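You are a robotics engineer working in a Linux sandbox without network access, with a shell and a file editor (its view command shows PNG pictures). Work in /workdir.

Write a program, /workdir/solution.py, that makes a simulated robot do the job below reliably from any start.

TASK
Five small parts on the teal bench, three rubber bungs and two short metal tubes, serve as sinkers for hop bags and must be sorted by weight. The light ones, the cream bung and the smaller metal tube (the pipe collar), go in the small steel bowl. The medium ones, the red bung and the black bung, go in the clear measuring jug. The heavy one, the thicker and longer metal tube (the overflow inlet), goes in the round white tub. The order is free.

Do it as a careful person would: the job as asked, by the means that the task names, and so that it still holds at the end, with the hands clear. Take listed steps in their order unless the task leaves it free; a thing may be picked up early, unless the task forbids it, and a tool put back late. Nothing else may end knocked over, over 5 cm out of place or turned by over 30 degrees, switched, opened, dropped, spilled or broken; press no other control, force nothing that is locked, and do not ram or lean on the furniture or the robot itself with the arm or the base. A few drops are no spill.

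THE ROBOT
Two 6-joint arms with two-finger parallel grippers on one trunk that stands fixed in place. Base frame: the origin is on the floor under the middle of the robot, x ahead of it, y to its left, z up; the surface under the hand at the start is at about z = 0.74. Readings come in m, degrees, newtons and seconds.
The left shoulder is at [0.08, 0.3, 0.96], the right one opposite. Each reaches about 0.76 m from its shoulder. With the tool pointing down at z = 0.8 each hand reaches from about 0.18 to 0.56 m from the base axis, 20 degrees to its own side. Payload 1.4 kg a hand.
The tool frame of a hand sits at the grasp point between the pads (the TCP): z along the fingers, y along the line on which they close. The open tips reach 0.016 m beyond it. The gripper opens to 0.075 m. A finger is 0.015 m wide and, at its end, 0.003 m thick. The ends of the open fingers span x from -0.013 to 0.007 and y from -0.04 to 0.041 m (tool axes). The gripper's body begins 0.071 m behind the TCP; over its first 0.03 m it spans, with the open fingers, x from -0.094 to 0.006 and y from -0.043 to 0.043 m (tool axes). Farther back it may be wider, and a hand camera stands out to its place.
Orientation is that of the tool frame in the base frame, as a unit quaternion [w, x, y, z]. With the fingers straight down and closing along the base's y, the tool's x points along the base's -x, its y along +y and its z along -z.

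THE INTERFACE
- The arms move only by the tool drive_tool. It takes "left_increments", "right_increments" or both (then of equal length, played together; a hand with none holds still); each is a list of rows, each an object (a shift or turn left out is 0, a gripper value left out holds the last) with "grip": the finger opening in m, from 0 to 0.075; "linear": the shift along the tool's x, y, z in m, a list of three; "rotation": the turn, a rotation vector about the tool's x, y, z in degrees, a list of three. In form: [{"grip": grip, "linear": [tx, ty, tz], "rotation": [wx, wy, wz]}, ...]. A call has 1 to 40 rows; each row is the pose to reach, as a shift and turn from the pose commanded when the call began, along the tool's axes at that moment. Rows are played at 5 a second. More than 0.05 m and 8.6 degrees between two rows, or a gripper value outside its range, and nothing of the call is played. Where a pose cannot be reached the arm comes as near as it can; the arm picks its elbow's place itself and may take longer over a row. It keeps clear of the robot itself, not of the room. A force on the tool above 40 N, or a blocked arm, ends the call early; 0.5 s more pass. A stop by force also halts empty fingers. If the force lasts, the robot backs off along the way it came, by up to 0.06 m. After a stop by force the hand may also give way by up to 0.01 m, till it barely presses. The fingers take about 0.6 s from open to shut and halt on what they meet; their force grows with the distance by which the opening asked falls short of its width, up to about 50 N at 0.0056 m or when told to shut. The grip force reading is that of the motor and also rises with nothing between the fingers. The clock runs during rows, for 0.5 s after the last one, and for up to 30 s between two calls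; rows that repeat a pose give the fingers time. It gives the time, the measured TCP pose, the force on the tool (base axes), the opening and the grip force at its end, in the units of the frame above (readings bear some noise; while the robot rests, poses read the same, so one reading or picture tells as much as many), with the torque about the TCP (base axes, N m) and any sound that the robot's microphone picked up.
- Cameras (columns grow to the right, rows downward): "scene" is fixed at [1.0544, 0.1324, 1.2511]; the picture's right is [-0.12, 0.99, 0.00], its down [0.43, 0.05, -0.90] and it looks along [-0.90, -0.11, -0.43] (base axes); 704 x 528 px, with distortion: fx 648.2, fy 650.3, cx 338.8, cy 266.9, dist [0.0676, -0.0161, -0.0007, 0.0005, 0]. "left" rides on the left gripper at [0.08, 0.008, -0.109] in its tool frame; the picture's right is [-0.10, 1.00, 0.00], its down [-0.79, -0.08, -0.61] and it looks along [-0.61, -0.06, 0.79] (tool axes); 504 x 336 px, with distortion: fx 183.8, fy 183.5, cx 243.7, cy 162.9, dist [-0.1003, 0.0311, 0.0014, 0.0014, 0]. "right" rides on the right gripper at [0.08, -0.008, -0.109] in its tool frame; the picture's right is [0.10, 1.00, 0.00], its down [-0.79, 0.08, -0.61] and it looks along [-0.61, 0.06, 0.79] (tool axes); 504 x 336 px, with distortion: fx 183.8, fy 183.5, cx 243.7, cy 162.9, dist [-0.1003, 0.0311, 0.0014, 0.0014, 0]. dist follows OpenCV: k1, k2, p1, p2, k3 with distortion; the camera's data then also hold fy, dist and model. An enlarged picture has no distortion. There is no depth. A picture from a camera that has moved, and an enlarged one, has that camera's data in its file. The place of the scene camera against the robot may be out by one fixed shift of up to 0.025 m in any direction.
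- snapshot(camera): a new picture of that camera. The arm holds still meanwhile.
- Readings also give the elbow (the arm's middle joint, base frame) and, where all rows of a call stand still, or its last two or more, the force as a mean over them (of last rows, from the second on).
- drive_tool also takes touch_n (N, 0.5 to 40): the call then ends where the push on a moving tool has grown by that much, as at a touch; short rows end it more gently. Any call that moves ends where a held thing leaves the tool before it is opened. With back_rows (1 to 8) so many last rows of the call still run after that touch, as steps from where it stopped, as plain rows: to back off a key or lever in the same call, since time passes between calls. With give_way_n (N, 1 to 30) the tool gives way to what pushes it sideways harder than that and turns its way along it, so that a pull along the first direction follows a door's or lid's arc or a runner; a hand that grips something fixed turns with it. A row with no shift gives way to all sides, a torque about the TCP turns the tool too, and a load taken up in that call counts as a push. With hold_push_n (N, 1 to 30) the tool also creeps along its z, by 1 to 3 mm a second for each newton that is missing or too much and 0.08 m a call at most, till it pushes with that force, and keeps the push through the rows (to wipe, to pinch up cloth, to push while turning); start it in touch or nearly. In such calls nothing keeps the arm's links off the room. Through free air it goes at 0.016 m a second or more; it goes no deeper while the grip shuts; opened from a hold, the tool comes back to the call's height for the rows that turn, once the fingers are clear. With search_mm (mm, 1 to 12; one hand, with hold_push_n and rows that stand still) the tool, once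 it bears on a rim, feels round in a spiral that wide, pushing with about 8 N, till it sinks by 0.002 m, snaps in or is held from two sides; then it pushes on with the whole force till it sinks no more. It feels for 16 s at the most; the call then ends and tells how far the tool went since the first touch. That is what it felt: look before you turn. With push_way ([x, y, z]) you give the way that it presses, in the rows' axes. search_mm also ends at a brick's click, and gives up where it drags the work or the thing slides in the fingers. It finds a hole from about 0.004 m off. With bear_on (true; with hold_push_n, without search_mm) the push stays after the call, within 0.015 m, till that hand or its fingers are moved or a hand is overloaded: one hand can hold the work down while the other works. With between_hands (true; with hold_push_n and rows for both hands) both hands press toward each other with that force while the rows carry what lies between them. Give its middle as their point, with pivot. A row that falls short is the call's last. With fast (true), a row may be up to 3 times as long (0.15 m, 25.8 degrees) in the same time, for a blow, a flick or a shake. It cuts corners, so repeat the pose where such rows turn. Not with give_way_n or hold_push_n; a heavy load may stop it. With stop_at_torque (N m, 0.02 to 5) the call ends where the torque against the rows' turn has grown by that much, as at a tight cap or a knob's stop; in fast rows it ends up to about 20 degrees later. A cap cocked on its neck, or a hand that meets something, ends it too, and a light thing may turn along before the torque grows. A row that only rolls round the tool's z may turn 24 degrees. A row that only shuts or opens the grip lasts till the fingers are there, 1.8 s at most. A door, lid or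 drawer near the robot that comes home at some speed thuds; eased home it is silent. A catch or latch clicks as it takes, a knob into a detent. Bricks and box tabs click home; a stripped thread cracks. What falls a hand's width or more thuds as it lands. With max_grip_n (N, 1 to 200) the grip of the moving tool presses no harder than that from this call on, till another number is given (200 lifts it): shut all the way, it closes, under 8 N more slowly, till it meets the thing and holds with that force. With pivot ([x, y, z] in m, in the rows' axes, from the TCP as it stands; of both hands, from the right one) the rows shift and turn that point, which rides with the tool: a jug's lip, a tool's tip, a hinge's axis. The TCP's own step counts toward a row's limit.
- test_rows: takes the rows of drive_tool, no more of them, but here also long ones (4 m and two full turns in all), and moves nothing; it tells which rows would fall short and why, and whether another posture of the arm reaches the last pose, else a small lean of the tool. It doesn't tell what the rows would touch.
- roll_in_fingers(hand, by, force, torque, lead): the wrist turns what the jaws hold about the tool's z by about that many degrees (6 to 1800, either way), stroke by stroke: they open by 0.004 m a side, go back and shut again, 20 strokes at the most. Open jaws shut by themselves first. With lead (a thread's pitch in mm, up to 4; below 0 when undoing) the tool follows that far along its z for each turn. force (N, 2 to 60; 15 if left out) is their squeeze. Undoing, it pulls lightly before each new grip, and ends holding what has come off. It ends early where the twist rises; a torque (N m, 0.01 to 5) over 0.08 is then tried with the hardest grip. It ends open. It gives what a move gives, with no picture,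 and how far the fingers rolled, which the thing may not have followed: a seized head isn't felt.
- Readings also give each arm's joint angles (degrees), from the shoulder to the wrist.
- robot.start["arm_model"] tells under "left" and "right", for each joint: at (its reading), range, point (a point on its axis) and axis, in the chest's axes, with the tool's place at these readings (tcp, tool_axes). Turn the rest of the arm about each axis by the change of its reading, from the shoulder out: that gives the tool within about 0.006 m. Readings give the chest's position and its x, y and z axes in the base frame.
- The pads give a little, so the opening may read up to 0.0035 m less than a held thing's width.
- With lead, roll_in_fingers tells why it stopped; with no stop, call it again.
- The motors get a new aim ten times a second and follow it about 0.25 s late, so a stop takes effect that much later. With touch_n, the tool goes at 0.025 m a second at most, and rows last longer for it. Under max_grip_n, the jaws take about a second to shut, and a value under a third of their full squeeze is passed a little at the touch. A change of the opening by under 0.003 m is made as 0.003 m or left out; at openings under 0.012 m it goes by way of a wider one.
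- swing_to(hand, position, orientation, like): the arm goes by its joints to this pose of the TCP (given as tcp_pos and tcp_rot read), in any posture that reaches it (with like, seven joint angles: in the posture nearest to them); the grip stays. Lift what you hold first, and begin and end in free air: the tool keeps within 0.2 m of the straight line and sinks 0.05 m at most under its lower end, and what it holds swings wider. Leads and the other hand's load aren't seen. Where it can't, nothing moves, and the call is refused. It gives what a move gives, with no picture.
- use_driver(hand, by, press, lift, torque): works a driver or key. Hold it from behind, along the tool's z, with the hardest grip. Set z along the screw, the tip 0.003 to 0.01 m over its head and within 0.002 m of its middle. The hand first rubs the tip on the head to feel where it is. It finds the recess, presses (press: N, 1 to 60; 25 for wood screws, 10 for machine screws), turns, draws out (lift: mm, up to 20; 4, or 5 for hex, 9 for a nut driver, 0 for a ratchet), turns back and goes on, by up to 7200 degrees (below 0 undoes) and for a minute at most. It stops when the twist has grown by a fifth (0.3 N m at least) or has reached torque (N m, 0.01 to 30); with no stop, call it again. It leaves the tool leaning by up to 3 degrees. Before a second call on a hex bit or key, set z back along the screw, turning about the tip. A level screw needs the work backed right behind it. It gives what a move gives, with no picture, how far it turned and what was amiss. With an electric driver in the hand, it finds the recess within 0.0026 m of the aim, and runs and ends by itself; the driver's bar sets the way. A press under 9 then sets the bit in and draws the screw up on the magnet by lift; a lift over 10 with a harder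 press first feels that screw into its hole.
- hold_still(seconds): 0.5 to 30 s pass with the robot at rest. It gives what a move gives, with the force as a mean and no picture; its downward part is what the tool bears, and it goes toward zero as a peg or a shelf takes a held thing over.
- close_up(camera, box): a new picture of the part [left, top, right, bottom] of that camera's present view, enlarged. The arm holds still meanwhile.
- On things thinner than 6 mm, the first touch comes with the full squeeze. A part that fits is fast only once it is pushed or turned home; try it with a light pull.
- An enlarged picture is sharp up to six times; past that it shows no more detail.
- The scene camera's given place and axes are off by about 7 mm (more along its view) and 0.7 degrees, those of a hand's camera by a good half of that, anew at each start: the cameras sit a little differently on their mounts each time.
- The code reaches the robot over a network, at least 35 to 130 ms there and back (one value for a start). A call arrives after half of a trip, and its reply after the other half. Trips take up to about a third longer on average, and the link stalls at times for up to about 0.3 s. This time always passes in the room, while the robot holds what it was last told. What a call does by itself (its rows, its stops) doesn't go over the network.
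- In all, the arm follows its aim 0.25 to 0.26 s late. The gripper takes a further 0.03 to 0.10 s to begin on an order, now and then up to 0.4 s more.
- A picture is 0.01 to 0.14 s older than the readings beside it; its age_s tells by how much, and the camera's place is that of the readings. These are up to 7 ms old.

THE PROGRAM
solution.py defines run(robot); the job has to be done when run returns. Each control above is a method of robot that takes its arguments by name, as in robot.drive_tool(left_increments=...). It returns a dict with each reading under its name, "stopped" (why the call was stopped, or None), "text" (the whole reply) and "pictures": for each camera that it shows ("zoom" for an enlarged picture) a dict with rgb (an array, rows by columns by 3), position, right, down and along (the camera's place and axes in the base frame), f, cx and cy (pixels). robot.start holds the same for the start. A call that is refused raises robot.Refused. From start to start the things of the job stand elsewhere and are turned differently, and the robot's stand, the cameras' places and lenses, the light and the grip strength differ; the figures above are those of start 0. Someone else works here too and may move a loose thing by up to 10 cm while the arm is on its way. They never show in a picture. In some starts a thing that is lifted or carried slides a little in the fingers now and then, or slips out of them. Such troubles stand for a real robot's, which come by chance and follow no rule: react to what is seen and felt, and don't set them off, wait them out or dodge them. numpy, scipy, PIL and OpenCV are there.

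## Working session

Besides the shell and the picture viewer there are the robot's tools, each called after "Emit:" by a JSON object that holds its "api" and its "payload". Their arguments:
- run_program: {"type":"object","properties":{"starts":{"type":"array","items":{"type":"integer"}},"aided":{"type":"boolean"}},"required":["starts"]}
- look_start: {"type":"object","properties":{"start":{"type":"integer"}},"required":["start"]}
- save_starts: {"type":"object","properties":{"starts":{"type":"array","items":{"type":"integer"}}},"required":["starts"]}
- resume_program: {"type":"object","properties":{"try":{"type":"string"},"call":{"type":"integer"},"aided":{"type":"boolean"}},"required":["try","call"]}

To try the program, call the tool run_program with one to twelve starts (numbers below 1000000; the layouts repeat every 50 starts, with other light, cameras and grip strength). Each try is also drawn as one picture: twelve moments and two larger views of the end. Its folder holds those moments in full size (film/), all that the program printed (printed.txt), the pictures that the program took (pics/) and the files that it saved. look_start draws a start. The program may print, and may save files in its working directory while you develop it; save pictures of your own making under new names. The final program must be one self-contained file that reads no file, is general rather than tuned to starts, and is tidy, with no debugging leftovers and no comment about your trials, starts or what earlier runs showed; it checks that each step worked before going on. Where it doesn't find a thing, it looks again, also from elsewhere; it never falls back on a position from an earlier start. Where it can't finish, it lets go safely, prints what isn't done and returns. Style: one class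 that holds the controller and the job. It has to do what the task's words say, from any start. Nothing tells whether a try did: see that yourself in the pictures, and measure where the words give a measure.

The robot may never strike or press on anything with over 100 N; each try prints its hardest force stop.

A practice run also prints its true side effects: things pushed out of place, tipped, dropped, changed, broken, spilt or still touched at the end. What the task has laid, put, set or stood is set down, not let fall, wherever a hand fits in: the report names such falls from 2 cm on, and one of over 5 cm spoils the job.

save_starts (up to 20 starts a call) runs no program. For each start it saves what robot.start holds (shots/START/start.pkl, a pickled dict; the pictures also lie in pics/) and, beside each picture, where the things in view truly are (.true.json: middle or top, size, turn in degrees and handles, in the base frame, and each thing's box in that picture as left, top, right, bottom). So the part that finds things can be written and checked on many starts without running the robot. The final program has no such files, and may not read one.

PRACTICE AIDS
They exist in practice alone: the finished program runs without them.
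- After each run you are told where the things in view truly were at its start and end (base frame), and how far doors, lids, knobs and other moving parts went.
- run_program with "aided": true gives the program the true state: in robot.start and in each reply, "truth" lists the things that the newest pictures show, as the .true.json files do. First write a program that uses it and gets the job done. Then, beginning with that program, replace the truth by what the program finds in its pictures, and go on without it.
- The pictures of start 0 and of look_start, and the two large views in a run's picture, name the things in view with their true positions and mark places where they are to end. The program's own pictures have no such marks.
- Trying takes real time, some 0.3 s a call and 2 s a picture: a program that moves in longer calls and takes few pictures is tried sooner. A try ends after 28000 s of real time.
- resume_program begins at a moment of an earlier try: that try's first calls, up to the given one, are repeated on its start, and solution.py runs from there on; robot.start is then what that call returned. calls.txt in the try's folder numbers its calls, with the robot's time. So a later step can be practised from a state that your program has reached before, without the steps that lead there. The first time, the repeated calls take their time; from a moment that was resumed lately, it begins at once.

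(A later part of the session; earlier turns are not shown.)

Emit:
{"api": "run_program", "payload": {"starts": [10,11,12,13,14,15], "aided": true}}

```text
start 10: the program ran to its end; ended at 498 s after 422 calls; force stops 0; side effects: none; picture: runs/014_start10/film.png
truly, at the start (base frame, m): pipe collar middle [0.36, 0.22, 0.749], turned -90.0 degrees; weighing bowl middle [0.532, 0.324, 0.763], turned -111.0 degrees; rubber bung middle [0.36, 0.167, 0.754], turned 96.0 degrees; rubber bung middle [0.407, -0.087, 0.754], turned -83.0 degrees; measuring jug middle [0.524, -0.025, 0.812], turned -86.0 degrees; rubber bung middle [0.44, 0.129, 0.754], turned 39.0 degrees; overflow inlet middle [0.35, -0.19, 0.753], turned -90.0 degrees; grist tub middle [0.514, -0.21, 0.783], turned 1.0 degrees; yeast glass middle [0.645, -0.36, 0.79], turned -90.0 degrees; teaspoon middle [0.52, -0.52, 0.747], turned -85.0 degrees; lid middle [0.675, -0.16, 0.829], turned -83.0 degrees; hop jar middle [0.675, -0.16, 0.786], turned -83.0 degrees; crown cap middle [0.69, -0.49, 0.743], turned -90.0 degrees; grain scoop middle [0.715, 0.08, 0.761], turned -87.0 degrees; crown cap middle [0.69, -0.55, 0.743], turned -90.0 degrees; kitchen scale tare button middle [0.764, -0.175, 0.759], slid to -0.0 (shut 0.0, open 0.002)
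truly, at the end (base frame, m): pipe collar middle [0.53, 0.342, 0.756], turned -90.0 degrees; weighing bowl middle [0.532, 0.323, 0.763], turned -111.0 degrees; rubber bung middle [0.53, 0.307, 0.761], turned 172.0 degrees; measuring jug middle [0.538, -0.011, 0.812], turned -91.0 degrees; overflow inlet middle [0.515, -0.212, 0.757], turned -75.0 degrees; grist tub middle [0.514, -0.21, 0.783], turned 1.0 degrees; teaspoon middle [0.52, -0.52, 0.747], turned -85.0 degrees; middle bench drawer middle [0.4, -0.24, 0.628], slid to 0.0 (shut 0.0, open 0.34); yeast glass middle [0.645, -0.36, 0.79], turned -90.0 degrees; lid middle [0.6, -0.69, 0.859], turned -102.0 degrees
truly, parts that move: kitchen scale tare button slides from 0 (shut) to 2 (open) mm: -0 at the start, -0 to -0 on the way, -0 at the end; middle bench drawer slides from 0 (shut) to 340 (open) mm: 0 at the start, 0 to 0 on the way, 0 at the end
Setback: the cream bung slipped out of the fingers.
Setback: the pipe collar slipped out of the fingers.
Setback: the overflow inlet slipped out of the fingers.
Setback: the black bung slipped out of the fingers.
Setback: the red bung slipped out of the fingers.
calls 418 clock 498.2 cpu 94

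start 11: the program ran to its end; ended at 454 s after 374 calls; force stops 0; side effects: none; picture: runs/014_start11/film.png
truly, at the start (base frame, m): pipe collar middle [0.31, 0.27, 0.749], turned -90.0 degrees; weighing bowl middle [0.462, 0.295, 0.763], turned 86.0 degrees; rubber bung middle [0.221, -0.074, 0.754], turned 116.0 degrees; measuring jug middle [0.411, 0.107, 0.812], turned 56.0 degrees; rubber bung middle [0.254, 0.014, 0.754], turned -171.0 degrees; overflow inlet middle [0.3, -0.14, 0.753], turned -90.0 degrees; grist tub middle [0.488, -0.133, 0.783], turned 93.0 degrees; yeast glass middle [0.595, -0.31, 0.79], turned -90.0 degrees; teaspoon middle [0.47, -0.47, 0.747], turned -85.0 degrees; lid middle [0.625, -0.11, 0.829], turned -83.0 degrees; hop jar middle [0.625, -0.11, 0.786], turned -83.0 degrees; grain scoop middle [0.665, 0.13, 0.761], turned -87.0 degrees; lid middle [0.55, -0.64, 0.859], turned -102.0 degrees; malt jar middle [0.55, -0.64, 0.801], turned -102.0 degrees; kitchen scale tare button middle [0.714, -0.125, 0.759], slid to -0.0 (shut 0.0, open 0.002); beer bottle middle [0.78, -0.38, 0.853], turned -67.0 degrees
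truly, at the end (base frame, m): pipe collar middle [0.46, 0.311, 0.756], turned -89.0 degrees; weighing bowl middle [0.462, 0.294, 0.763], turned 86.0 degrees; rubber bung middle [0.461, 0.281, 0.761], turned 170.0 degrees; measuring jug middle [0.41, 0.108, 0.812], turned 56.0 degrees; overflow inlet middle [0.473, -0.138, 0.757], turned -75.0 degrees; grist tub middle [0.488, -0.133, 0.783], turned 93.0 degrees; teaspoon middle [0.47, -0.47, 0.747], turned -85.0 degrees; lid middle [0.55, -0.64, 0.859], turned -102.0 degrees; yeast glass middle [0.595, -0.31, 0.79], turned -90.0 degrees; malt jar middle [0.55, -0.64, 0.801], turned -102.0 degrees; crown cap middle [0.64, -0.5, 0.743], turned -90.0 degrees
truly, parts that move: kitchen scale tare button slides from 0 (shut) to 2 (open) mm: -0 at the start, -0 to -0 on the way, -0 at the end; dial turns from 0 (shut) to 355 (open) degrees: 0 at the start, 0 to 0 on the way, 0 at the end
Setback: the overflow inlet slipped out of the fingers.
Setback: the black bung slipped out of the fingers.
Setback: the red bung slipped out of the fingers.
calls 372 clock 453.9 cpu 78

start 12: the program ran to its end; ended at 462 s after 379 calls; force stops 0; side effects: none; picture: runs/014_start12/film.png
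truly, at the start (base frame, m): pipe collar middle [0.36, 0.22, 0.749], turned -90.0 degrees; weighing bowl middle [0.47, 0.241, 0.763], turned 101.0 degrees; rubber bung middle [0.253, 0.147, 0.754], turned 162.0 degrees; rubber bung middle [0.313, -0.114, 0.754], turned 106.0 degrees; measuring jug middle [0.556, 0.057, 0.812], turned -78.0 degrees; rubber bung middle [0.429, 0.064, 0.754], turned -98.0 degrees; overflow inlet middle [0.35, -0.19, 0.753], turned -90.0 degrees; grist tub middle [0.519, -0.229, 0.783], turned -92.0 degrees; yeast glass middle [0.645, -0.36, 0.79], turned -90.0 degrees; teaspoon middle [0.52, -0.52, 0.747], turned -85.0 degrees; lid middle [0.675, -0.16, 0.829], turned -83.0 degrees; hop jar middle [0.675, -0.16, 0.786], turned -83.0 degrees; grain scoop middle [0.715, 0.08, 0.761], turned -87.0 degrees; crown cap middle [0.69, -0.55, 0.743], turned -90.0 degrees; lid middle [0.6, -0.69, 0.859], turned -102.0 degrees; grain bowl middle [0.829, 0.351, 0.79], turned -75.0 degrees
truly, at the end (base frame, m): pipe collar middle [0.465, 0.222, 0.756], turned -105.0 degrees; weighing bowl middle [0.47, 0.241, 0.763], turned 101.0 degrees; rubber bung middle [0.472, 0.256, 0.761], turned -171.0 degrees; measuring jug middle [0.558, 0.055, 0.812], turned -79.0 degrees; overflow inlet middle [0.518, -0.231, 0.757], turned 104.0 degrees; grist tub middle [0.518, -0.229, 0.783], turned -92.0 degrees; teaspoon middle [0.52, -0.52, 0.747], turned -85.0 degrees; middle bench drawer middle [0.4, -0.24, 0.628], slid to 0.0 (shut 0.0, open 0.34); yeast glass middle [0.645, -0.36, 0.79], turned -90.0 degrees; lid middle [0.6, -0.69, 0.859], turned -102.0 degrees
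truly, parts that move: kitchen scale tare button slides from 0 (shut) to 2 (open) mm: -0 at the start, -0 to -0 on the way, -0 at the end; capper bell slides from 0 (shut) to 32 (open) mm: 0 at the start, 0 to 0 on the way, 0 at the end; dial turns from 0 (shut) to 355 (open) degrees: 0 at the start, 0 to 0 on the way, 0 at the end; middle bench drawer slides from 0 (shut) to 340 (open) mm: 0 at the start, 0 to 0 on the way, 0 at the end
Setback: the cream bung slipped out of the fingers.
Setback: the overflow inlet slipped out of the fingers.
Setback: the black bung slipped out of the fingers.
calls 377 clock 462.4 cpu 83

start 13: the program ran to its end; ended at 506 s after 454 calls; force stops 0; side effects: none; picture: runs/014_start13/film.png
truly, at the start (base frame, m): pipe collar middle [0.36, 0.27, 0.749], turned -90.0 degrees; weighing bowl middle [0.46, 0.392, 0.763], turned 0.0 degrees; rubber bung middle [0.304, 0.211, 0.754], turned 74.0 degrees; rubber bung middle [0.429, 0.032, 0.754], turned 40.0 degrees; measuring jug middle [0.599, 0.115, 0.812], turned 91.0 degrees; rubber bung middle [0.431, 0.126, 0.754], turned 95.0 degrees; overflow inlet middle [0.35, -0.14, 0.753], turned -90.0 degrees; grist tub middle [0.514, -0.117, 0.783], turned 98.0 degrees; teaspoon middle [0.52, -0.47, 0.747], turned -85.0 degrees; yeast glass middle [0.645, -0.31, 0.79], turned -90.0 degrees; lid middle [0.675, -0.11, 0.829], turned -83.0 degrees; hop jar middle [0.675, -0.11, 0.786], turned -83.0 degrees; crown cap middle [0.69, -0.44, 0.743], turned -90.0 degrees; crown cap middle [0.69, -0.5, 0.743], turned -90.0 degrees; grain scoop middle [0.715, 0.13, 0.761], turned -87.0 degrees; lid middle [0.6, -0.64, 0.859], turned -102.0 degrees
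truly, at the end (base frame, m): pipe collar middle [0.449, 0.378, 0.756], turned -101.0 degrees; weighing bowl middle [0.453, 0.398, 0.763], turned -3.0 degrees; rubber bung middle [0.462, 0.411, 0.763], turned 43.0 degrees; rubber bung middle [0.522, -0.014, 0.759], turned 37.0 degrees; measuring jug middle [0.606, 0.117, 0.812], turned 92.0 degrees; overflow inlet middle [0.516, -0.122, 0.757], turned -77.0 degrees; grist tub middle [0.513, -0.123, 0.783], turned 97.0 degrees; teaspoon middle [0.52, -0.47, 0.747], turned -85.0 degrees; lid middle [0.6, -0.64, 0.859], turned -102.0 degrees; right bench drawer middle [0.4, -0.64, 0.628], slid to 0.0 (shut 0.0, open 0.34); middle bench drawer middle [0.4, -0.19, 0.628], slid to 0.0 (shut 0.0, open 0.34); yeast glass middle [0.645, -0.31, 0.79], turned -90.0 degrees; malt jar middle [0.6, -0.64, 0.801], turned -102.0 degrees
truly, parts that move: kitchen scale tare button slides from 0 (shut) to 2 (open) mm: -0 at the start, -0 to -0 on the way, -0 at the end; right bench drawer slides from 0 (shut) to 340 (open) mm: 0 at the start, 0 to 0 on the way, 0 at the end; middle bench drawer slides from 0 (shut) to 340 (open) mm: 0 at the start, 0 to 0 on the way, 0 at the end
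Setback: the cream bung slipped out of the fingers.
Setback: the fingers missed the cream bung.
Setback: the left hand doesn't get to its place.
Setback: the black bung slipped out of the fingers.
Setback: the red bung slipped out of the fingers.
Setback: no hand can get at the red bung.
Setback: no hand can get at the red bung.
Setback: no hand can get at the red bung.
Setback: no hand can get at the red bung.
Setback: no hand can get at the red bung.
Setback: no hand can get at the red bung.
Setback: no hand can get at the red bung.
Setback: no hand can get at the red bung.
Not done: the red bung is not in the measuring jug.
calls 452 clock 505.7 cpu 93

start 14: the program ran to its end; ended at 466 s after 404 calls; force stops 0; side effects: none; picture: runs/014_start14/film.png
truly, at the start (base frame, m): pipe collar middle [0.36, 0.22, 0.749], turned -90.0 degrees; weighing bowl middle [0.56, 0.189, 0.763], turned -84.0 degrees; rubber bung middle [0.358, 0.106, 0.754], turned 13.0 degrees; rubber bung middle [0.315, -0.121, 0.754], turned 134.0 degrees; measuring jug middle [0.564, -0.026, 0.812], turned 172.0 degrees; rubber bung middle [0.396, -0.059, 0.754], turned -110.0 degrees; overflow inlet middle [0.35, -0.19, 0.753], turned -90.0 degrees; grist tub middle [0.492, -0.237, 0.783], turned -78.0 degrees; yeast glass middle [0.645, -0.36, 0.79], turned -90.0 degrees; teaspoon middle [0.52, -0.52, 0.747], turned -85.0 degrees; lid middle [0.675, -0.16, 0.829], turned -83.0 degrees; hop jar middle [0.675, -0.16, 0.786], turned -83.0 degrees; crown cap middle [0.69, -0.49, 0.743], turned -90.0 degrees; crown cap middle [0.69, -0.55, 0.743], turned -90.0 degrees; grain scoop middle [0.715, 0.08, 0.761], turned -87.0 degrees; kitchen scale tare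 button middle [0.764, -0.175, 0.759], slid to -0.0 (shut 0.0, open 0.002)
truly, at the end (base frame, m): pipe collar middle [0.563, 0.208, 0.756], turned -105.0 degrees; weighing bowl middle [0.56, 0.188, 0.763], turned -84.0 degrees; rubber bung middle [0.556, 0.172, 0.761], turned 30.0 degrees; measuring jug middle [0.574, -0.019, 0.812], turned 165.0 degrees; overflow inlet middle [0.494, -0.239, 0.757], turned -75.0 degrees; grist tub middle [0.492, -0.237, 0.783], turned -78.0 degrees; teaspoon middle [0.52, -0.52, 0.747], turned -85.0 degrees; middle bench drawer middle [0.4, -0.24, 0.628], slid to 0.0 (shut 0.0, open 0.34); yeast glass middle [0.645, -0.36, 0.79], turned -90.0 degrees; lid middle [0.6, -0.69, 0.859], turned -102.0 degrees
truly, parts that move: kitchen scale tare button slides from 0 (shut) to 2 (open) mm: -0 at the start, -0 to -0 on the way, -0 at the end; dial turns from 0 (shut) to 355 (open) degrees: 0 at the start, 0 to 0 on the way, 0 at the end; middle bench drawer slides from 0 (shut) to 340 (open) mm: 0 at the start, 0 to 0 on the way, 0 at the end
Setback: the cream bung slipped out of the fingers.
Setback: the pipe collar slipped out of the fingers.
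Setback: the black bung slipped out of the fingers.
Setback: the red bung slipped out of the fingers.
calls 401 clock 466.4 cpu 90

start 15: the program ran to its end; ended at 451 s after 367 calls; force stops 0; side effects: none; picture: runs/014_start15/film.png
truly, at the start (base frame, m): pipe collar middle [0.36, 0.27, 0.749], turned -90.0 degrees; weighing bowl middle [0.524, 0.366, 0.763], turned 161.0 degrees; rubber bung middle [0.27, 0.202, 0.754], turned 148.0 degrees; rubber bung middle [0.453, 0.017, 0.754], turned 83.0 degrees; measuring jug middle [0.549, 0.156, 0.812], turned -162.0 degrees; rubber bung middle [0.338, 0.047, 0.754], turned 30.0 degrees; overflow inlet middle [0.35, -0.14, 0.753], turned -90.0 degrees; grist tub middle [0.493, -0.199, 0.783], turned -99.0 degrees; yeast glass middle [0.645, -0.31, 0.79], turned -90.0 degrees; teaspoon middle [0.52, -0.47, 0.747], turned -85.0 degrees; lid middle [0.675, -0.11, 0.829], turned -83.0 degrees; hop jar middle [0.675, -0.11, 0.786], turned -83.0 degrees; crown cap middle [0.69, -0.5, 0.743], turned -90.0 degrees; grain scoop middle [0.715, 0.13, 0.761], turned -87.0 degrees; lid middle [0.6, -0.64, 0.859], turned -102.0 degrees; malt jar middle [0.6, -0.64, 0.801], turned -102.0 degrees
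truly, at the end (base frame, m): pipe collar middle [0.523, 0.345, 0.756], turned -91.0 degrees; weighing bowl middle [0.524, 0.366, 0.763], turned 161.0 degrees; rubber bung middle [0.519, 0.381, 0.761], turned -103.0 degrees; measuring jug middle [0.555, 0.154, 0.812], turned -163.0 degrees; overflow inlet middle [0.493, -0.203, 0.757], turned -76.0 degrees; grist tub middle [0.493, -0.199, 0.783], turned -99.0 degrees; teaspoon middle [0.52, -0.47, 0.747], turned -85.0 degrees; lid middle [0.6, -0.64, 0.859], turned -102.0 degrees; right bench drawer middle [0.4, -0.64, 0.628], slid to 0.0 (shut 0.0, open 0.34); middle bench drawer middle [0.4, -0.19, 0.628], slid to 0.0 (shut 0.0, open 0.34); yeast glass middle [0.645, -0.31, 0.79], turned -90.0 degrees; malt jar middle [0.6, -0.64, 0.801], turned -102.0 degrees
truly, parts that move: kitchen scale tare button slides from 0 (shut) to 2 (open) mm: -0 at the start, -0 to -0 on the way, -0 at the end; left bench drawer slides from 0 (shut) to 340 (open) mm: 0 at the start, 0 to 0 on the way, 0 at the end; middle bench drawer slides from 0 (shut) to 340 (open) mm: 0 at the start, 0 to 0 on the way, 0 at the end; right bench drawer slides from 0 (shut) to 340 (open) mm: 0 at the start, 0 to 0 on the way, 0 at the end
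Setback: the cream bung slipped out of the fingers.
Setback: the pipe collar slipped out of the fingers.
Setback: the overflow inlet slipped out of the fingers.
calls 365 clock 450.8 cpu 84
```

```bash
cd /workdir/runs; for d in 014_start10 014_start14 014_start15; do echo "--- $d"; grep -E "truth (measuring|black|red)|INJECTED DROP (red|black)|in hand (red|black)|=== (red|black)" $d/trace.txt | cut -c1-130; done
```

```text
--- 014_start10
[246 t= 289.8] choose_arm === black bung [0.44 0.13 0.  ] upright left pitch 15 (0.4s)
[269 t= 316.8]       in hand black bung [-1. -2.  1.] w 0.042 [0.432, 0.132, 0.819] 2
[273 t= 319.1]    INJECTED DROP black bung [0.4579, 0.0997, 0.9191] None ['heard: thud']
[274 t= 324.0]       in hand black bung [ 85. -23. 130.] w 0.0 [0.426, 0.107, 0.754] 0
[277 t= 327.5] choose_arm === black bung [0.426 0.108 0.   ] upright left pitch 15 (0.5s)
[297 t= 348.6]       in hand black bung [-0. -1.  1.] w 0.0425 [0.42, 0.11, 0.78] 2
[315 t= 365.3]       truth black bung [0.533, -0.016, 0.859] -> [0.536, -0.018, 0.758] 45.0 0
[318 t= 368.4] choose_arm === red bung [ 0.406 -0.089  0.   ] upright right pitch 15 (0.4s)
[340 t= 396.3]       in hand red bung [ 0. -1.  2.] w 0.037 [0.406, -0.09, 0.901] 2
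[343 t= 396.3]    INJECTED DROP red bung [0.4739, -0.0433, 0.9627] None ['heard: thud']
[344 t= 402.4]       in hand red bung [162.  13. 111.] w 0.0 [0.428, -0.056, 0.759] 82
[344 t= 402.4]       truth measuring jug [0.524, -0.025, 0.812] -> [0.539, -0.011, 0.812] -92.0 0
[344 t= 402.4]       truth black bung [0.536, -0.018, 0.758] -> [0.549, -0.007, 0.758] 40.0 0
[347 t= 405.9] choose_arm === red bung [ 0.427 -0.055  0.   ] upright right pitch 15 (0.5s)
[373 t= 435.7]       in hand red bung [-3. -1. -1.] w 0.0387 [0.426, -0.058, 0.928] 80
[392 t= 453.4]       truth red bung [0.553, 0.008, 0.861] -> [0.512, 0.017, 0.763] -124.0 82
--- 014_start14
[227 t= 267.2] choose_arm === black bung [ 0.396 -0.059  0.   ] upright right pitch 15 (0.4s)
[250 t= 289.4]       in hand black bung [-1. -1.  1.] w 0.0421 [0.394, -0.061, 0.826] 1
[254 t= 291.6]    INJECTED DROP black bung [0.4739, -0.0327, 0.9635] None ['heard: thud']
[255 t= 297.3]       truth measuring jug [0.564, -0.026, 0.812] -> [0.568, -0.021, 0.812] 165.0 0
[255 t= 297.3]       in hand black bung [188. -16. 115.] w 0.0 [0.401, -0.095, 0.754] 180
[258 t= 300.8] choose_arm === black bung [ 0.401 -0.094  0.   ] inverted right pitch 15 (0.4s)
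[282 t= 325.8]       in hand black bung [1. 0. 1.] w 0.0421 [0.398, -0.096, 0.848] 179
[302 t= 344.2]       truth measuring jug [0.568, -0.021, 0.812] -> [0.571, -0.02, 0.812] 165.0 0
[302 t= 344.2]       truth black bung [0.596, -0.018, 0.872] -> [0.587, -0.011, 0.758] 40.0 180
[305 t= 347.1] choose_arm === red bung [ 0.316 -0.12   0.   ] upright right pitch 15 (0.4s)
[325 t= 367.8]       in hand red bung [ 1. -0.  0.] w 0.0367 [0.309, -0.125, 0.787] 1
[328 t= 367.8]    INJECTED DROP red bung [0.392, -0.0787, 0.8576] None []
[329 t= 374.3]       in hand red bung [ -1.   8. 107.] w 0.0 [0.433, -0.049, 0.754] 180
[332 t= 377.9] choose_arm === red bung [ 0.432 -0.052  0.   ] upright right pitch 15 (0.4s)
[355 t= 401.4]       truth red bung [0.433, -0.049, 0.754] -> [0.434, -0.051, 0.754] 115.0 180
[356 t= 403.1]       in hand red bung [ 0. -1.  0.] w 0.0355 [0.428, -0.055, 0.819] 179
[360 t= 408.2]       in hand red bung [2. 3. 3.] w 0.0354 [0.602, -0.009, 0.952] 167
[373 t= 417.8]       truth red bung [0.603, -0.014, 0.861] -> [0.602, -0.015, 0.859] 129.0 168
[374 t= 419.8]       in hand red bung [ 1. -0.  1.] w 0.0354 [0.602, -0.015, 0.859] 168
[375 t= 421.2]       truth red bung [0.602, -0.015, 0.859] -> [0.615, -0.014, 0.784] 125.0 152
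[375 t= 421.2]       truth measuring jug [0.571, -0.02, 0.812] -> [0.574, -0.019, 0.812] 165.0 0
--- 014_start15
[254 t= 314.3] choose_arm === black bung [0.339 0.047 0.   ] upright left pitch 15 (0.5s)
[274 t= 339.5]       in hand black bung [ 2. -1.  1.] w 0.0421 [0.333, 0.051, 0.784] 1
[293 t= 359.0]       truth measuring jug [0.549, 0.156, 0.812] -> [0.553, 0.154, 0.812] -163.0 0
[293 t= 359.0]       truth black bung [0.575, 0.156, 0.859] -> [0.585, 0.152, 0.758] 63.0 0
[296 t= 362.2] choose_arm === red bung [0.455 0.017 0.   ] upright left pitch 15 (0.4s)
[320 t= 386.7]       in hand red bung [ 2. -0. -1.] w 0.0363 [0.449, 0.02, 0.785] 1
[339 t= 406.1]       truth red bung [0.582, 0.155, 0.857] -> [0.584, 0.158, 0.786] 90.0 0
[339 t= 406.1]       truth measuring jug [0.553, 0.154, 0.812] -> [0.555, 0.154, 0.812] -163.0 0
[339 t= 406.1]       truth black bung [0.585, 0.152, 0.758] -> [0.583, 0.153, 0.758] 62.0 0
```

```bash
cd /workdir/runs; sed -n '/INJECTED DROP cream/,/=== pipe/p' 014_start13/trace.txt | sed 's/stray.*| /| /; s/white.* cream/cream/' | cut -c1-135 | head -75
```

```text
[ 63 t=  79.3]    INJECTED DROP cream bung [0.3992, 0.2925, 0.8238] None []
[ 64 t=  87.0]       truth pipe collar [0.36, 0.27, 0.749] -> [0.353, 0.267, 0.749] -97.0 90
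[ 64 t=  87.0]       in hand cream bung [55. -0. 51.] w 0.0 [0.359, 0.293, 0.756] 82
[ 64 t=  87.0] !! sort RuntimeError('the cream bung slipped out of the fingers')
[ 67 t=  89.6] search cream bung views 1 within 0.12 score 0.61 [0.356 0.296 0.   ] upright (0.1s)
[ 67 t=  89.6] search pipe collar views 1 within 0.12 score 0.60 [  0.353   0.268 171.497] lying (0.1s)
[ 67 t=  89.6] look l [ 0.36   0.299  0.945  0.142 -0.9  ] | cream*-3,+3 overf*+0,-1 pipe*+0,+1 (0.8s)
[ 67 t=  89.6] choose_arm === cream bung [0.356 0.296 0.   ] upright left pitch 15 (0.4s)
[ 68 t=  92.6] grip 0.075 -> 0.075 0.1N (0.0s)
[ 71 t=  97.9] look l [ 0.359  0.296  0.932 89.53   9.64 ] | cream*-2,+2 overf.+0,-1 pipe*+0,+1 (0.5s)
[ 72 t=  97.9] plan_grasp [ 0.356  0.293  0.763 75.    10.   ] hover 0.822 open 0.061 cost 3.0 (0.2s)
[ 73 t= 100.3] grip 0.061 -> 0.0608 0.1N (0.0s)
[ 76 t= 102.9] look l [ 0.357  0.294  0.827 75.081 10.291] | cream*-2,+1 overf.+0,-1 pipe*+0,+2 (0.5s)
[ 77 t= 102.9] plan_grasp [ 0.357  0.292  0.763 75.    10.   ] hover 0.822 open 0.061 cost 3.1 (0.2s)
[ 83 t= 109.5] descend off [-0.  -0.2  0.9 -0.   0.1] F [0.5, 1.4, 0.4] elbow 128.6 (0.0s)
[ 84 t= 109.5] search cream bung views 1 within 0.12 score 0.42 [  0.359   0.295 113.503] lying (0.1s)
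[ 84 t= 109.5] look l [ 0.357  0.291  0.763 74.943 10.09 ] | cream*-0,+2 overf.+0,-1 pipe*+1,+2 (0.5s)
[ 85 t= 109.5] plan_grasp [  0.349   0.318   0.77  -66.497  55.   ] hover 0.826 open 0.062 cost 7.3 (0.0s)
[ 91 t= 122.5] look l [  0.347   0.318   0.826 -66.556  54.861] | cream*-0,+2 overf.+0,-1 pipe.+1,+2 (0.3s)
[ 92 t= 122.5] plan_grasp [  0.349   0.318   0.77  -66.881  55.   ] hover 0.826 open 0.062 cost 5.8 (0.0s)
[ 97 t= 127.8] descend off [ 1.2  0.1 -0.1 -0.2  0.1] F [-1.2, -0.7, 1.0] elbow 134.0 (0.0s)
[ 98 t= 127.8] look l [  0.35    0.318   0.77  -67.114  55.059] | cream*-0,+2 overf.+0,-1 pipe.+1,+2 (0.2s)
[ 99 t= 127.8] plan_grasp [  0.349   0.318   0.77  -66.76   55.   ] hover 0.826 open 0.062 cost 5.8 (0.0s)
[100 t= 131.1]       truth pipe collar [0.353, 0.267, 0.749] -> [0.356, 0.245, 0.749] -97.0 90
[100 t= 131.1]       truth cream bung [0.359, 0.293, 0.756] -> [0.373, 0.279, 0.756] 85.0 82
[100 t= 131.1] grip 0.000 -> 0.0 0.0N (0.0s)
[101 t= 132.6] grip 0.062 -> 0.0619 0.2N (0.0s)
[101 t= 132.6] !! sort RuntimeError('the fingers missed the cream bung')
[105 t= 140.4] search cream bung views 1 within 0.12 score 0.72 [0.371 0.281 0.   ] upright (0.0s)
[105 t= 140.4] search pipe collar views 1 within 0.12 score 0.80 [  0.356   0.247 172.171] lying (0.1s)
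[105 t= 140.4] look l [ 0.36   0.299  0.953 -0.139  0.986] | cream*-2,+2 overf*+1,-2 pipe*-0,+2 (0.8s)
[105 t= 140.4] choose_arm === cream bung [0.371 0.281 0.   ] upright left pitch 15 (0.4s)
[106 t= 143.1] grip 0.075 -> 0.0749 0.0N (0.0s)
[109 t= 147.5] search cream bung views 1 within 0.12 score 0.77 [0.372 0.278 0.   ] upright (0.0s)
[109 t= 147.5] look l [ 0.373  0.28   0.929 75.431  9.811] | cream*-1,-1 overf.+1,-2 pipe*-0,+2 (0.5s)
[110 t= 147.5] plan_grasp [ 0.372  0.276  0.763 75.    10.   ] hover 0.822 open 0.061 cost 1.0 (0.2s)
[111 t= 149.8] grip 0.061 -> 0.0607 0.0N (0.0s)
[114 t= 151.9] look l [ 0.375  0.277  0.828 74.854 10.164] | cream*-1,-2 overf.+1,-2 pipe*-0,+2 (0.5s)
[115 t= 151.9] plan_grasp [ 0.371  0.275  0.763 75.    10.   ] hover 0.822 open 0.061 cost 1.1 (0.2s)
[121 t= 158.3] descend off [-0.4  0.4 -0.7 -0.1  0.1] F [0.2, -0.5, 0.9] elbow 124.1 (0.0s)
[122 t= 158.3] search cream bung views 1 within 0.12 score 0.73 [  0.372   0.28  171.467] lying (0.1s)
[122 t= 158.3] look l [ 0.371  0.276  0.762 74.93  10.084] | cream*-1,+1 overf.+1,-2 pipe*-0,+2 (0.4s)
[123 t= 158.3] plan_grasp [ 0.372  0.277  0.76  81.467 10.   ] hover 0.830 open 0.058 cost 2.6 (0.0s)
[125 t= 161.8] grip 0.058 -> 0.0577 0.0N (0.0s)
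[129 t= 164.1] look l [ 0.371  0.276  0.832 80.944  9.743] | cream*-0,+1 overf.+1,-2 pipe*-0,+2 (0.5s)
[130 t= 164.1] plan_grasp [ 0.372  0.277  0.76  81.314 10.   ] hover 0.830 open 0.058 cost 1.8 (0.0s)
[137 t= 171.4] descend off [ 0.2 -0.5 -0.3 -0.1  0.1] F [0.2, 0.3, 2.4] elbow 124.1 (0.0s)
[138 t= 171.4] look l [ 0.372  0.276  0.759 81.222 10.051] | cream*-0,+1 overf.+1,-2 pipe*-0,+3 (0.4s)
[139 t= 171.4] plan_grasp [ 0.372  0.277  0.76  81.379 10.   ] hover 0.830 open 0.058 cost 1.8 (0.0s)
[140 t= 174.1] grip 0.000 -> 0.0262 30.6N (0.0s)
[141 t= 175.6]       in hand cream bung [ 0. -0. -0.] w 0.0262 [0.367, 0.28, 0.8] 85
[142 t= 175.6] look l [ 0.366  0.276  0.802 81.425  9.907] | white.+1,-2 steel.+1,+2 measu.+2,-1 black.+0,+1 red.+1,+0 overf.+1,-2 pipe
[143 t= 175.6] plan_release [ 0.453  0.408  0.774 15.    10.   ] hover 0.842 open 0.041 cost 77.3 (2.3s)
[146 t= 184.3]       in hand cream bung [ 1. -3.  1.] w 0.0262 [0.456, 0.405, 0.841] 86
[147 t= 184.3] look l [ 0.452  0.407  0.845 15.089 10.112] | white.+1,-2 steel*+1,+2 measu*+2,-1 black.+0,+1 red.+1,+0 overf.+1,-2 pipe
[148 t= 184.3] plan_release [ 0.453  0.408  0.774 15.    10.   ] hover 0.842 open 0.041 cost 77.4 (2.0s)
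[155 t= 193.6] descend off [-0.8 -0.1 -0.7  0.1 -0.4] F [0.1, 0.2, -0.8] elbow 94.9 (0.0s)
[156 t= 193.6] look l [ 0.452  0.408  0.773 15.083  9.607] | white.+1,-2 steel*+1,+2 measu.+2,-1 black.+0,+1 red.+1,+0 overf.+1,-2 pipe
[157 t= 193.6] plan_release [ 0.453  0.408  0.774 15.    10.   ] hover 0.842 open 0.041 cost 77.4 (1.8s)
[158 t= 197.0] grip 0.000 -> 0.026 29.3N (0.0s)
[159 t= 198.4]       truth cream bung [0.456, 0.406, 0.769] -> [0.456, 0.405, 0.763] 20.0 82
[159 t= 198.4] grip 0.041 -> 0.041 0.1N (0.0s)
[161 t= 199.8] look l [ 0.449  0.406  0.832 15.097  9.025] | white.+1,-2 steel*+1,+2 measu.+2,-1 black.+0,+1 red.+1,+0 overf.+1,-2 pipe
[161 t= 199.8] search cream bung views 1 within 0.15 score -0.11 [0.503 0.348 0.   ] upright (0.1s)
[162 t= 201.4] choose_arm === pipe collar [  0.356   0.248 172.777] lying left pitch 15 (0.1s)
```

```bash
cd /workdir/runs; sed -n '/^\[162.*=== pipe/,/=== overflow/p' 014_start13/trace.txt | sed 's/stray.*| /| /; s/white.* steel/steel/; s/measu.*overf[^ ]*//' | cut -c1-125 | head -60
```

```text
[162 t= 201.4] choose_arm === pipe collar [  0.356   0.248 172.777] lying left pitch 15 (0.1s)
[163 t= 202.9] grip 0.075 -> 0.075 0.0N (0.0s)
[166 t= 206.1] look l [ 0.35   0.249  0.933 -6.912 19.767] | steel*+1,+2  pipe*-0,+2 (0.7s)
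[167 t= 206.1] plan_grasp [ 0.348  0.248  0.76  -7.488 20.   ] hover 0.811 open 0.043 cost 0.2 (0.0s)
[168 t= 209.1] grip 0.043 -> 0.045 0.1N (0.0s)
[171 t= 211.6] look l [ 0.351  0.248  0.815 -7.542 20.709] | steel*+1,+2  pipe*-0,+2 (0.5s)
[172 t= 211.6] plan_grasp [ 0.348  0.248  0.76  -7.782 20.   ] hover 0.811 open 0.043 cost 0.2 (0.0s)
[177 t= 217.0] descend off [-2.   0.1 -0.6  0.  -0.6] F [-1.6, 1.3, 1.8] elbow 139.5 (0.0s)
[178 t= 217.0] look l [ 0.347  0.248  0.759 -7.775 19.428] | steel.+1,+2  pipe*-0,+2 (0.4s)
[179 t= 217.0] plan_grasp [ 0.348  0.248  0.76  -8.397 20.   ] hover 0.811 open 0.043 cost 0.3 (0.0s)
[180 t= 219.8] grip 0.000 -> 0.017 28.4N (0.0s)
[181 t= 221.4]       in hand pipe collar [-1. -2.  1.] w 0.017 [0.35, 0.246, 0.782] 91
[182 t= 221.4] look l [ 0.343  0.249  0.793 -7.63  18.839] | steel*+1,+2  (0.5s)
[183 t= 221.4] plan_release [ 0.454  0.393  0.768 15.    20.   ] hover 0.842 open 0.027 cost 75.8 (2.1s)
[186 t= 227.3] look l [ 0.458  0.391  0.848 14.799 20.918] | steel*+1,+2  (0.4s)
[187 t= 227.3] plan_release [ 0.454  0.392  0.768 15.    20.   ] hover 0.842 open 0.027 cost 75.8 (1.5s)
[192 t= 234.1]       truth cream bung [0.456, 0.405, 0.763] -> [0.458, 0.405, 0.763] 21.0 82
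[193 t= 235.1]       truth cream bung [0.458, 0.405, 0.763] -> [0.461, 0.406, 0.762] 24.0 82
[194 t= 236.0]       truth cream bung [0.461, 0.406, 0.762] -> [0.459, 0.406, 0.762] 23.0 82
[194 t= 236.0] descend off [ 6.3  1.4 26.3 -0.1  1.4] F [-2.0, -0.5, 2.5] elbow 108.1 (0.0s)
[195 t= 236.0] look l [ 0.461  0.394  0.795 14.93  21.396] | steel*+1,+2  (0.4s)
[196 t= 236.0] plan_release [ 0.454  0.392  0.768 15.    20.   ] hover 0.842 open 0.027 cost 75.8 (1.8s)
[197 t= 239.7]       truth cream bung [0.459, 0.406, 0.762] -> [0.446, 0.402, 0.763] 20.0 82
[201 t= 241.8] look l [ 0.457  0.394  0.846 15.363 20.301] | steel*+1,+2  (0.4s)
[202 t= 241.8] plan_release [ 0.454  0.392  0.768 15.    20.   ] hover 0.842 open 0.027 cost 75.8 (1.9s)
[208 t= 250.0]       truth cream bung [0.447, 0.402, 0.763] -> [0.451, 0.403, 0.762] 22.0 82
[210 t= 251.9] descend off [ 6.3  1.9 25.6  0.1  1.5] F [-1.1, -0.7, 6.3] elbow 108.1 (0.1s)
[211 t= 251.9] look l [ 0.461  0.394  0.794 15.084 21.536] | steel*+1,+2  (0.4s)
[212 t= 251.9] plan_release [ 0.454  0.392  0.768 15.    20.   ] hover 0.842 open 0.027 cost 75.8 (2.0s)
[213 t= 255.9]       truth cream bung [0.45, 0.403, 0.762] -> [0.445, 0.402, 0.763] 19.0 82
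[217 t= 258.4] look l [ 0.456  0.392  0.847 14.927 20.214] | steel*+2,+2  (0.5s)
[218 t= 258.4] plan_release [ 0.454  0.392  0.768 15.    20.   ] hover 0.842 open 0.027 cost 75.8 (2.0s)
[224 t= 266.7]       truth cream bung [0.445, 0.402, 0.763] -> [0.451, 0.404, 0.762] 21.0 81
[226 t= 268.6] descend off [ 6.7  1.5 25.6 -0.   1.8] F [0.5, -0.1, 4.2] elbow 108.5 (0.1s)
[227 t= 268.6] look l [ 0.461  0.394  0.794 14.968 21.757] | steel*+1,+1  (0.4s)
[228 t= 268.6] plan_release [ 0.454  0.392  0.768 15.    20.   ] hover 0.842 open 0.027 cost 75.8 (1.9s)
[229 t= 272.4]       truth cream bung [0.449, 0.404, 0.762] -> [0.445, 0.403, 0.763] 18.0 82
[233 t= 274.9] look l [ 0.457  0.393  0.847 15.059 20.228] | steel*+1,+1  (0.4s)
[234 t= 274.9] plan_release [ 0.454  0.392  0.768 15.    20.   ] hover 0.842 open 0.027 cost 75.8 (1.7s)
[240 t= 282.8]       truth cream bung [0.445, 0.403, 0.763] -> [0.449, 0.404, 0.762] 20.0 81
[241 t= 283.8]       truth cream bung [0.449, 0.404, 0.762] -> [0.447, 0.403, 0.762] 19.0 82
[241 t= 283.8] descend off [ 5.6  1.8 26.6  0.2  1.2] F [-2.1, -0.4, 2.3] elbow 108.1 (0.0s)
[241 t= 283.8] !! sort RuntimeError("the left hand doesn't get to its place")
[242 t= 285.2]       truth cream bung [0.447, 0.403, 0.762] -> [0.444, 0.403, 0.763] 19.0 82
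[243 t= 285.2] look l [ 0.45   0.391  0.829 15.041 18.121] | steel*+2,+1  (0.5s)
[244 t= 285.2] plan_rest [  0.356   0.247   0.762 -10.19   20.   ] hover 0.797 open 0.030 cost 152.4 (0.1s)
[248 t= 289.9] look l [ 0.358  0.249  0.8   -9.911 19.987] | steel*+2,+1  (0.4s)
[249 t= 289.9] plan_rest [  0.356   0.247   0.762 -10.19   20.   ] hover 0.797 open 0.030 cost 152.4 (0.1s)
[254 t= 295.3] descend off [-1.  -0.2 -0.9 -0.   0. ] F [-0.4, -0.2, 0.7] elbow 138.0 (0.0s)
[255 t= 295.3] look l [  0.355   0.247   0.761 -10.198  20.003] | steel.+2,+1  (0.4s)
[256 t= 295.3] plan_rest [  0.356   0.247   0.762 -10.19   20.   ] hover 0.797 open 0.030 cost 152.4 (0.1s)
[257 t= 297.0]       truth pipe collar [0.363, 0.244, 0.751] -> [0.361, 0.245, 0.749] -100.0 90
[257 t= 297.0] grip 0.030 -> 0.0299 0.1N (0.0s)
[259 t= 298.5] search pipe collar views 1 within 0.12 score 0.81 [  0.362   0.245 167.869] lying (0.1s)
[259 t= 298.5] look l [  0.35    0.247   0.805 -10.201  18.956] | steel*+2,+2  pipe*+1,-0 (0.5s)
[259 t= 298.5] choose_arm === pipe collar [  0.362   0.245 167.869] lying left pitch 15 (0.1s)
[261 t= 301.9] grip 0.075 -> 0.0748 0.1N (0.0s)
[264 t= 304.1] look l [  0.355   0.246   0.929 -11.903  19.886] | steel*+2,+2  pipe*+1,+0 (0.7s)
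[265 t= 304.1] plan_grasp [  0.355   0.247   0.76  -11.029  20.   ] hover 0.811 open 0.043 cost 0.2 (0.0s)
[266 t= 306.8] grip 0.043 -> 0.0436 0.1N (0.0s)
```

```bash
cd /workdir/src; cat cover.py coversum.py; grep -n "thing.state == \"sorted\"" -B6 -A18 b_class.py | sed -n 1,40p
```

```text
from rep import *
import json,glob
def layout(n):
    st=pickle.load(open(f'/workdir/shots/{n}/start.pkl','rb'));T={}
    for f in glob.glob(f'/workdir/shots/{n}/pics/*.true.json'): truth_update(T,{'truth':json.load(open(f))['things']})
    s=sol.Sorter(NS(start=st,test_rows=lambda **k:{'text':''}))
    for t in s.things:
        if t.name not in T: return None
        t.state='found';t.place=np.r_[T[t.name][:2],T[t.name][3]+90]
    b=np.arange(0,360,5);s.jug.handle=np.maximum(0,np.abs((b-T['measuring jug'][3]+180)%360-180)-5)
    s.T=T
    return s
def gaps(s,p):
    sk=sol.skin(p)[:,:2];g={}
    for o in s.things:
        if o is not p: g[o.name]=sol.gap_to(o,sk).min()
    h=s.jug.place[:2]+np.outer([0.07,0.08,0.092],sol.directions(s.T['measuring jug'][3]))
    g['handle']=np.linalg.norm(sk[:,None]-h,axis=-1).min()-0.008
    return g
if __name__=='__main__':
    rng=np.random.default_rng(int(sys.argv[1]));res=[]
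    for n in range(int(sys.argv[1]),30,2):
        s=layout(n)
        if s is None: print(n,'incomplete');continue
        o=[]
        for p in s.parts:
            v=s.vessels[p.goal]
            try:
                arm,g,pitch=s.choose_arm(p,v);o.append(f"{arm.name[0]} c{g.cost:.1f} p{g.pose[4]:.0f}/{s.reaching_pitch(arm,v)}")
            except RuntimeError: o.append('NONE')
        print(n,' | '.join(o),flush=True)
        for p in s.parts:
            p0=p.place.copy()
            for k in range(6):
                p.place=p0+np.r_[rng.uniform(0.04,0.1)*sol.directions(rng.uniform(0,360)),rng.uniform(-20,20)]
                g=gaps(s,p);name=min(g,key=g.get)
                if g[name]<0.004 or p.place[0]<s.T['pipe collar'][0]-0.125: continue
                try: arm,gr,pitch=s.choose_arm(p,s.vessels[p.goal]);c=gr.cost;relay=s.reaching_pitch(arm,s.vessels[p.goal]) is None
                except RuntimeError: c=np.inf;relay=False
                res.append((n,p.name,p.place.copy(),name,g[name],c,relay))
            p.place=p0;p.state='held'
    pickle.dump(res,open(f'/tmp/cover{sys.argv[1]}.pkl','wb'))
import pickle,numpy as np
np.set_printoptions(suppress=True,precision=3)
R=pickle.load(open('/tmp/cover0.pkl','rb'))+pickle.load(open('/tmp/cover1.pkl','rb'))
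print(len(R),'none',sum(np.isinf(r[5]) for r in R),'relay',sum(r[6] for r in R),'tight',sum(5<r[5]<np.inf for r in R))
for r in R:
    if np.isinf(r[5]): print(r[0],r[1],r[2],r[3],round(r[4]*1000))
436-        heights = np.where(xy[..., 0] < PLATFORM_FRONT + margin, PLATFORM_TOP + margin,
437-                           BENCH + FLOOR_GAP)
438-        for thing in self.things:
439-            if thing is ignore or thing.place is None or thing.state == "held":
440-                continue
441-            gaps = gap_to(thing, xy) - (0.1 if thing.state == "lost" and not thing.colours else 0)
442:            if thing.state == "sorted":
443-                gaps += margin
444-            near = gaps < margin + (HANDLE_REACH - thing.size[1] if thing is self.jug else 0)
445-            radii = gaps[near] + thing.size[1]
446-            tops = np.full(len(radii), tallness(thing) + margin)
447-            if thing is self.jug:
448-                x, y = (xy[near] - thing.place[:2]).T
449-                bearings = np.rint(np.degrees(np.arctan2(y, x)) / 5).astype(int)
450-                aside = [radii * np.sin(np.radians(np.minimum(90, thing.handle[(bearings + i) % 72])))
451-                         for i in (0, 36)]
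452-                tops *= ((gaps[near] < margin) | (aside[0] < 0.012 + margin)
453-                         | ((aside[1] < 0.02 + margin) & (radii < SPOUT_REACH + margin)))
454-            if thing is hollow:
455-                inside = radii + margin < thing.hollow[0][-1]
456-                tops[inside] = np.interp(radii[inside] + margin, *thing.hollow) + FLOOR_GAP
457-            heights[near] = np.maximum(heights[near], BENCH + tops)
458-        return (heights - offsets[..., 2]).max(1)
459-
460-    def clear_heights(self, poses, bulk):
```

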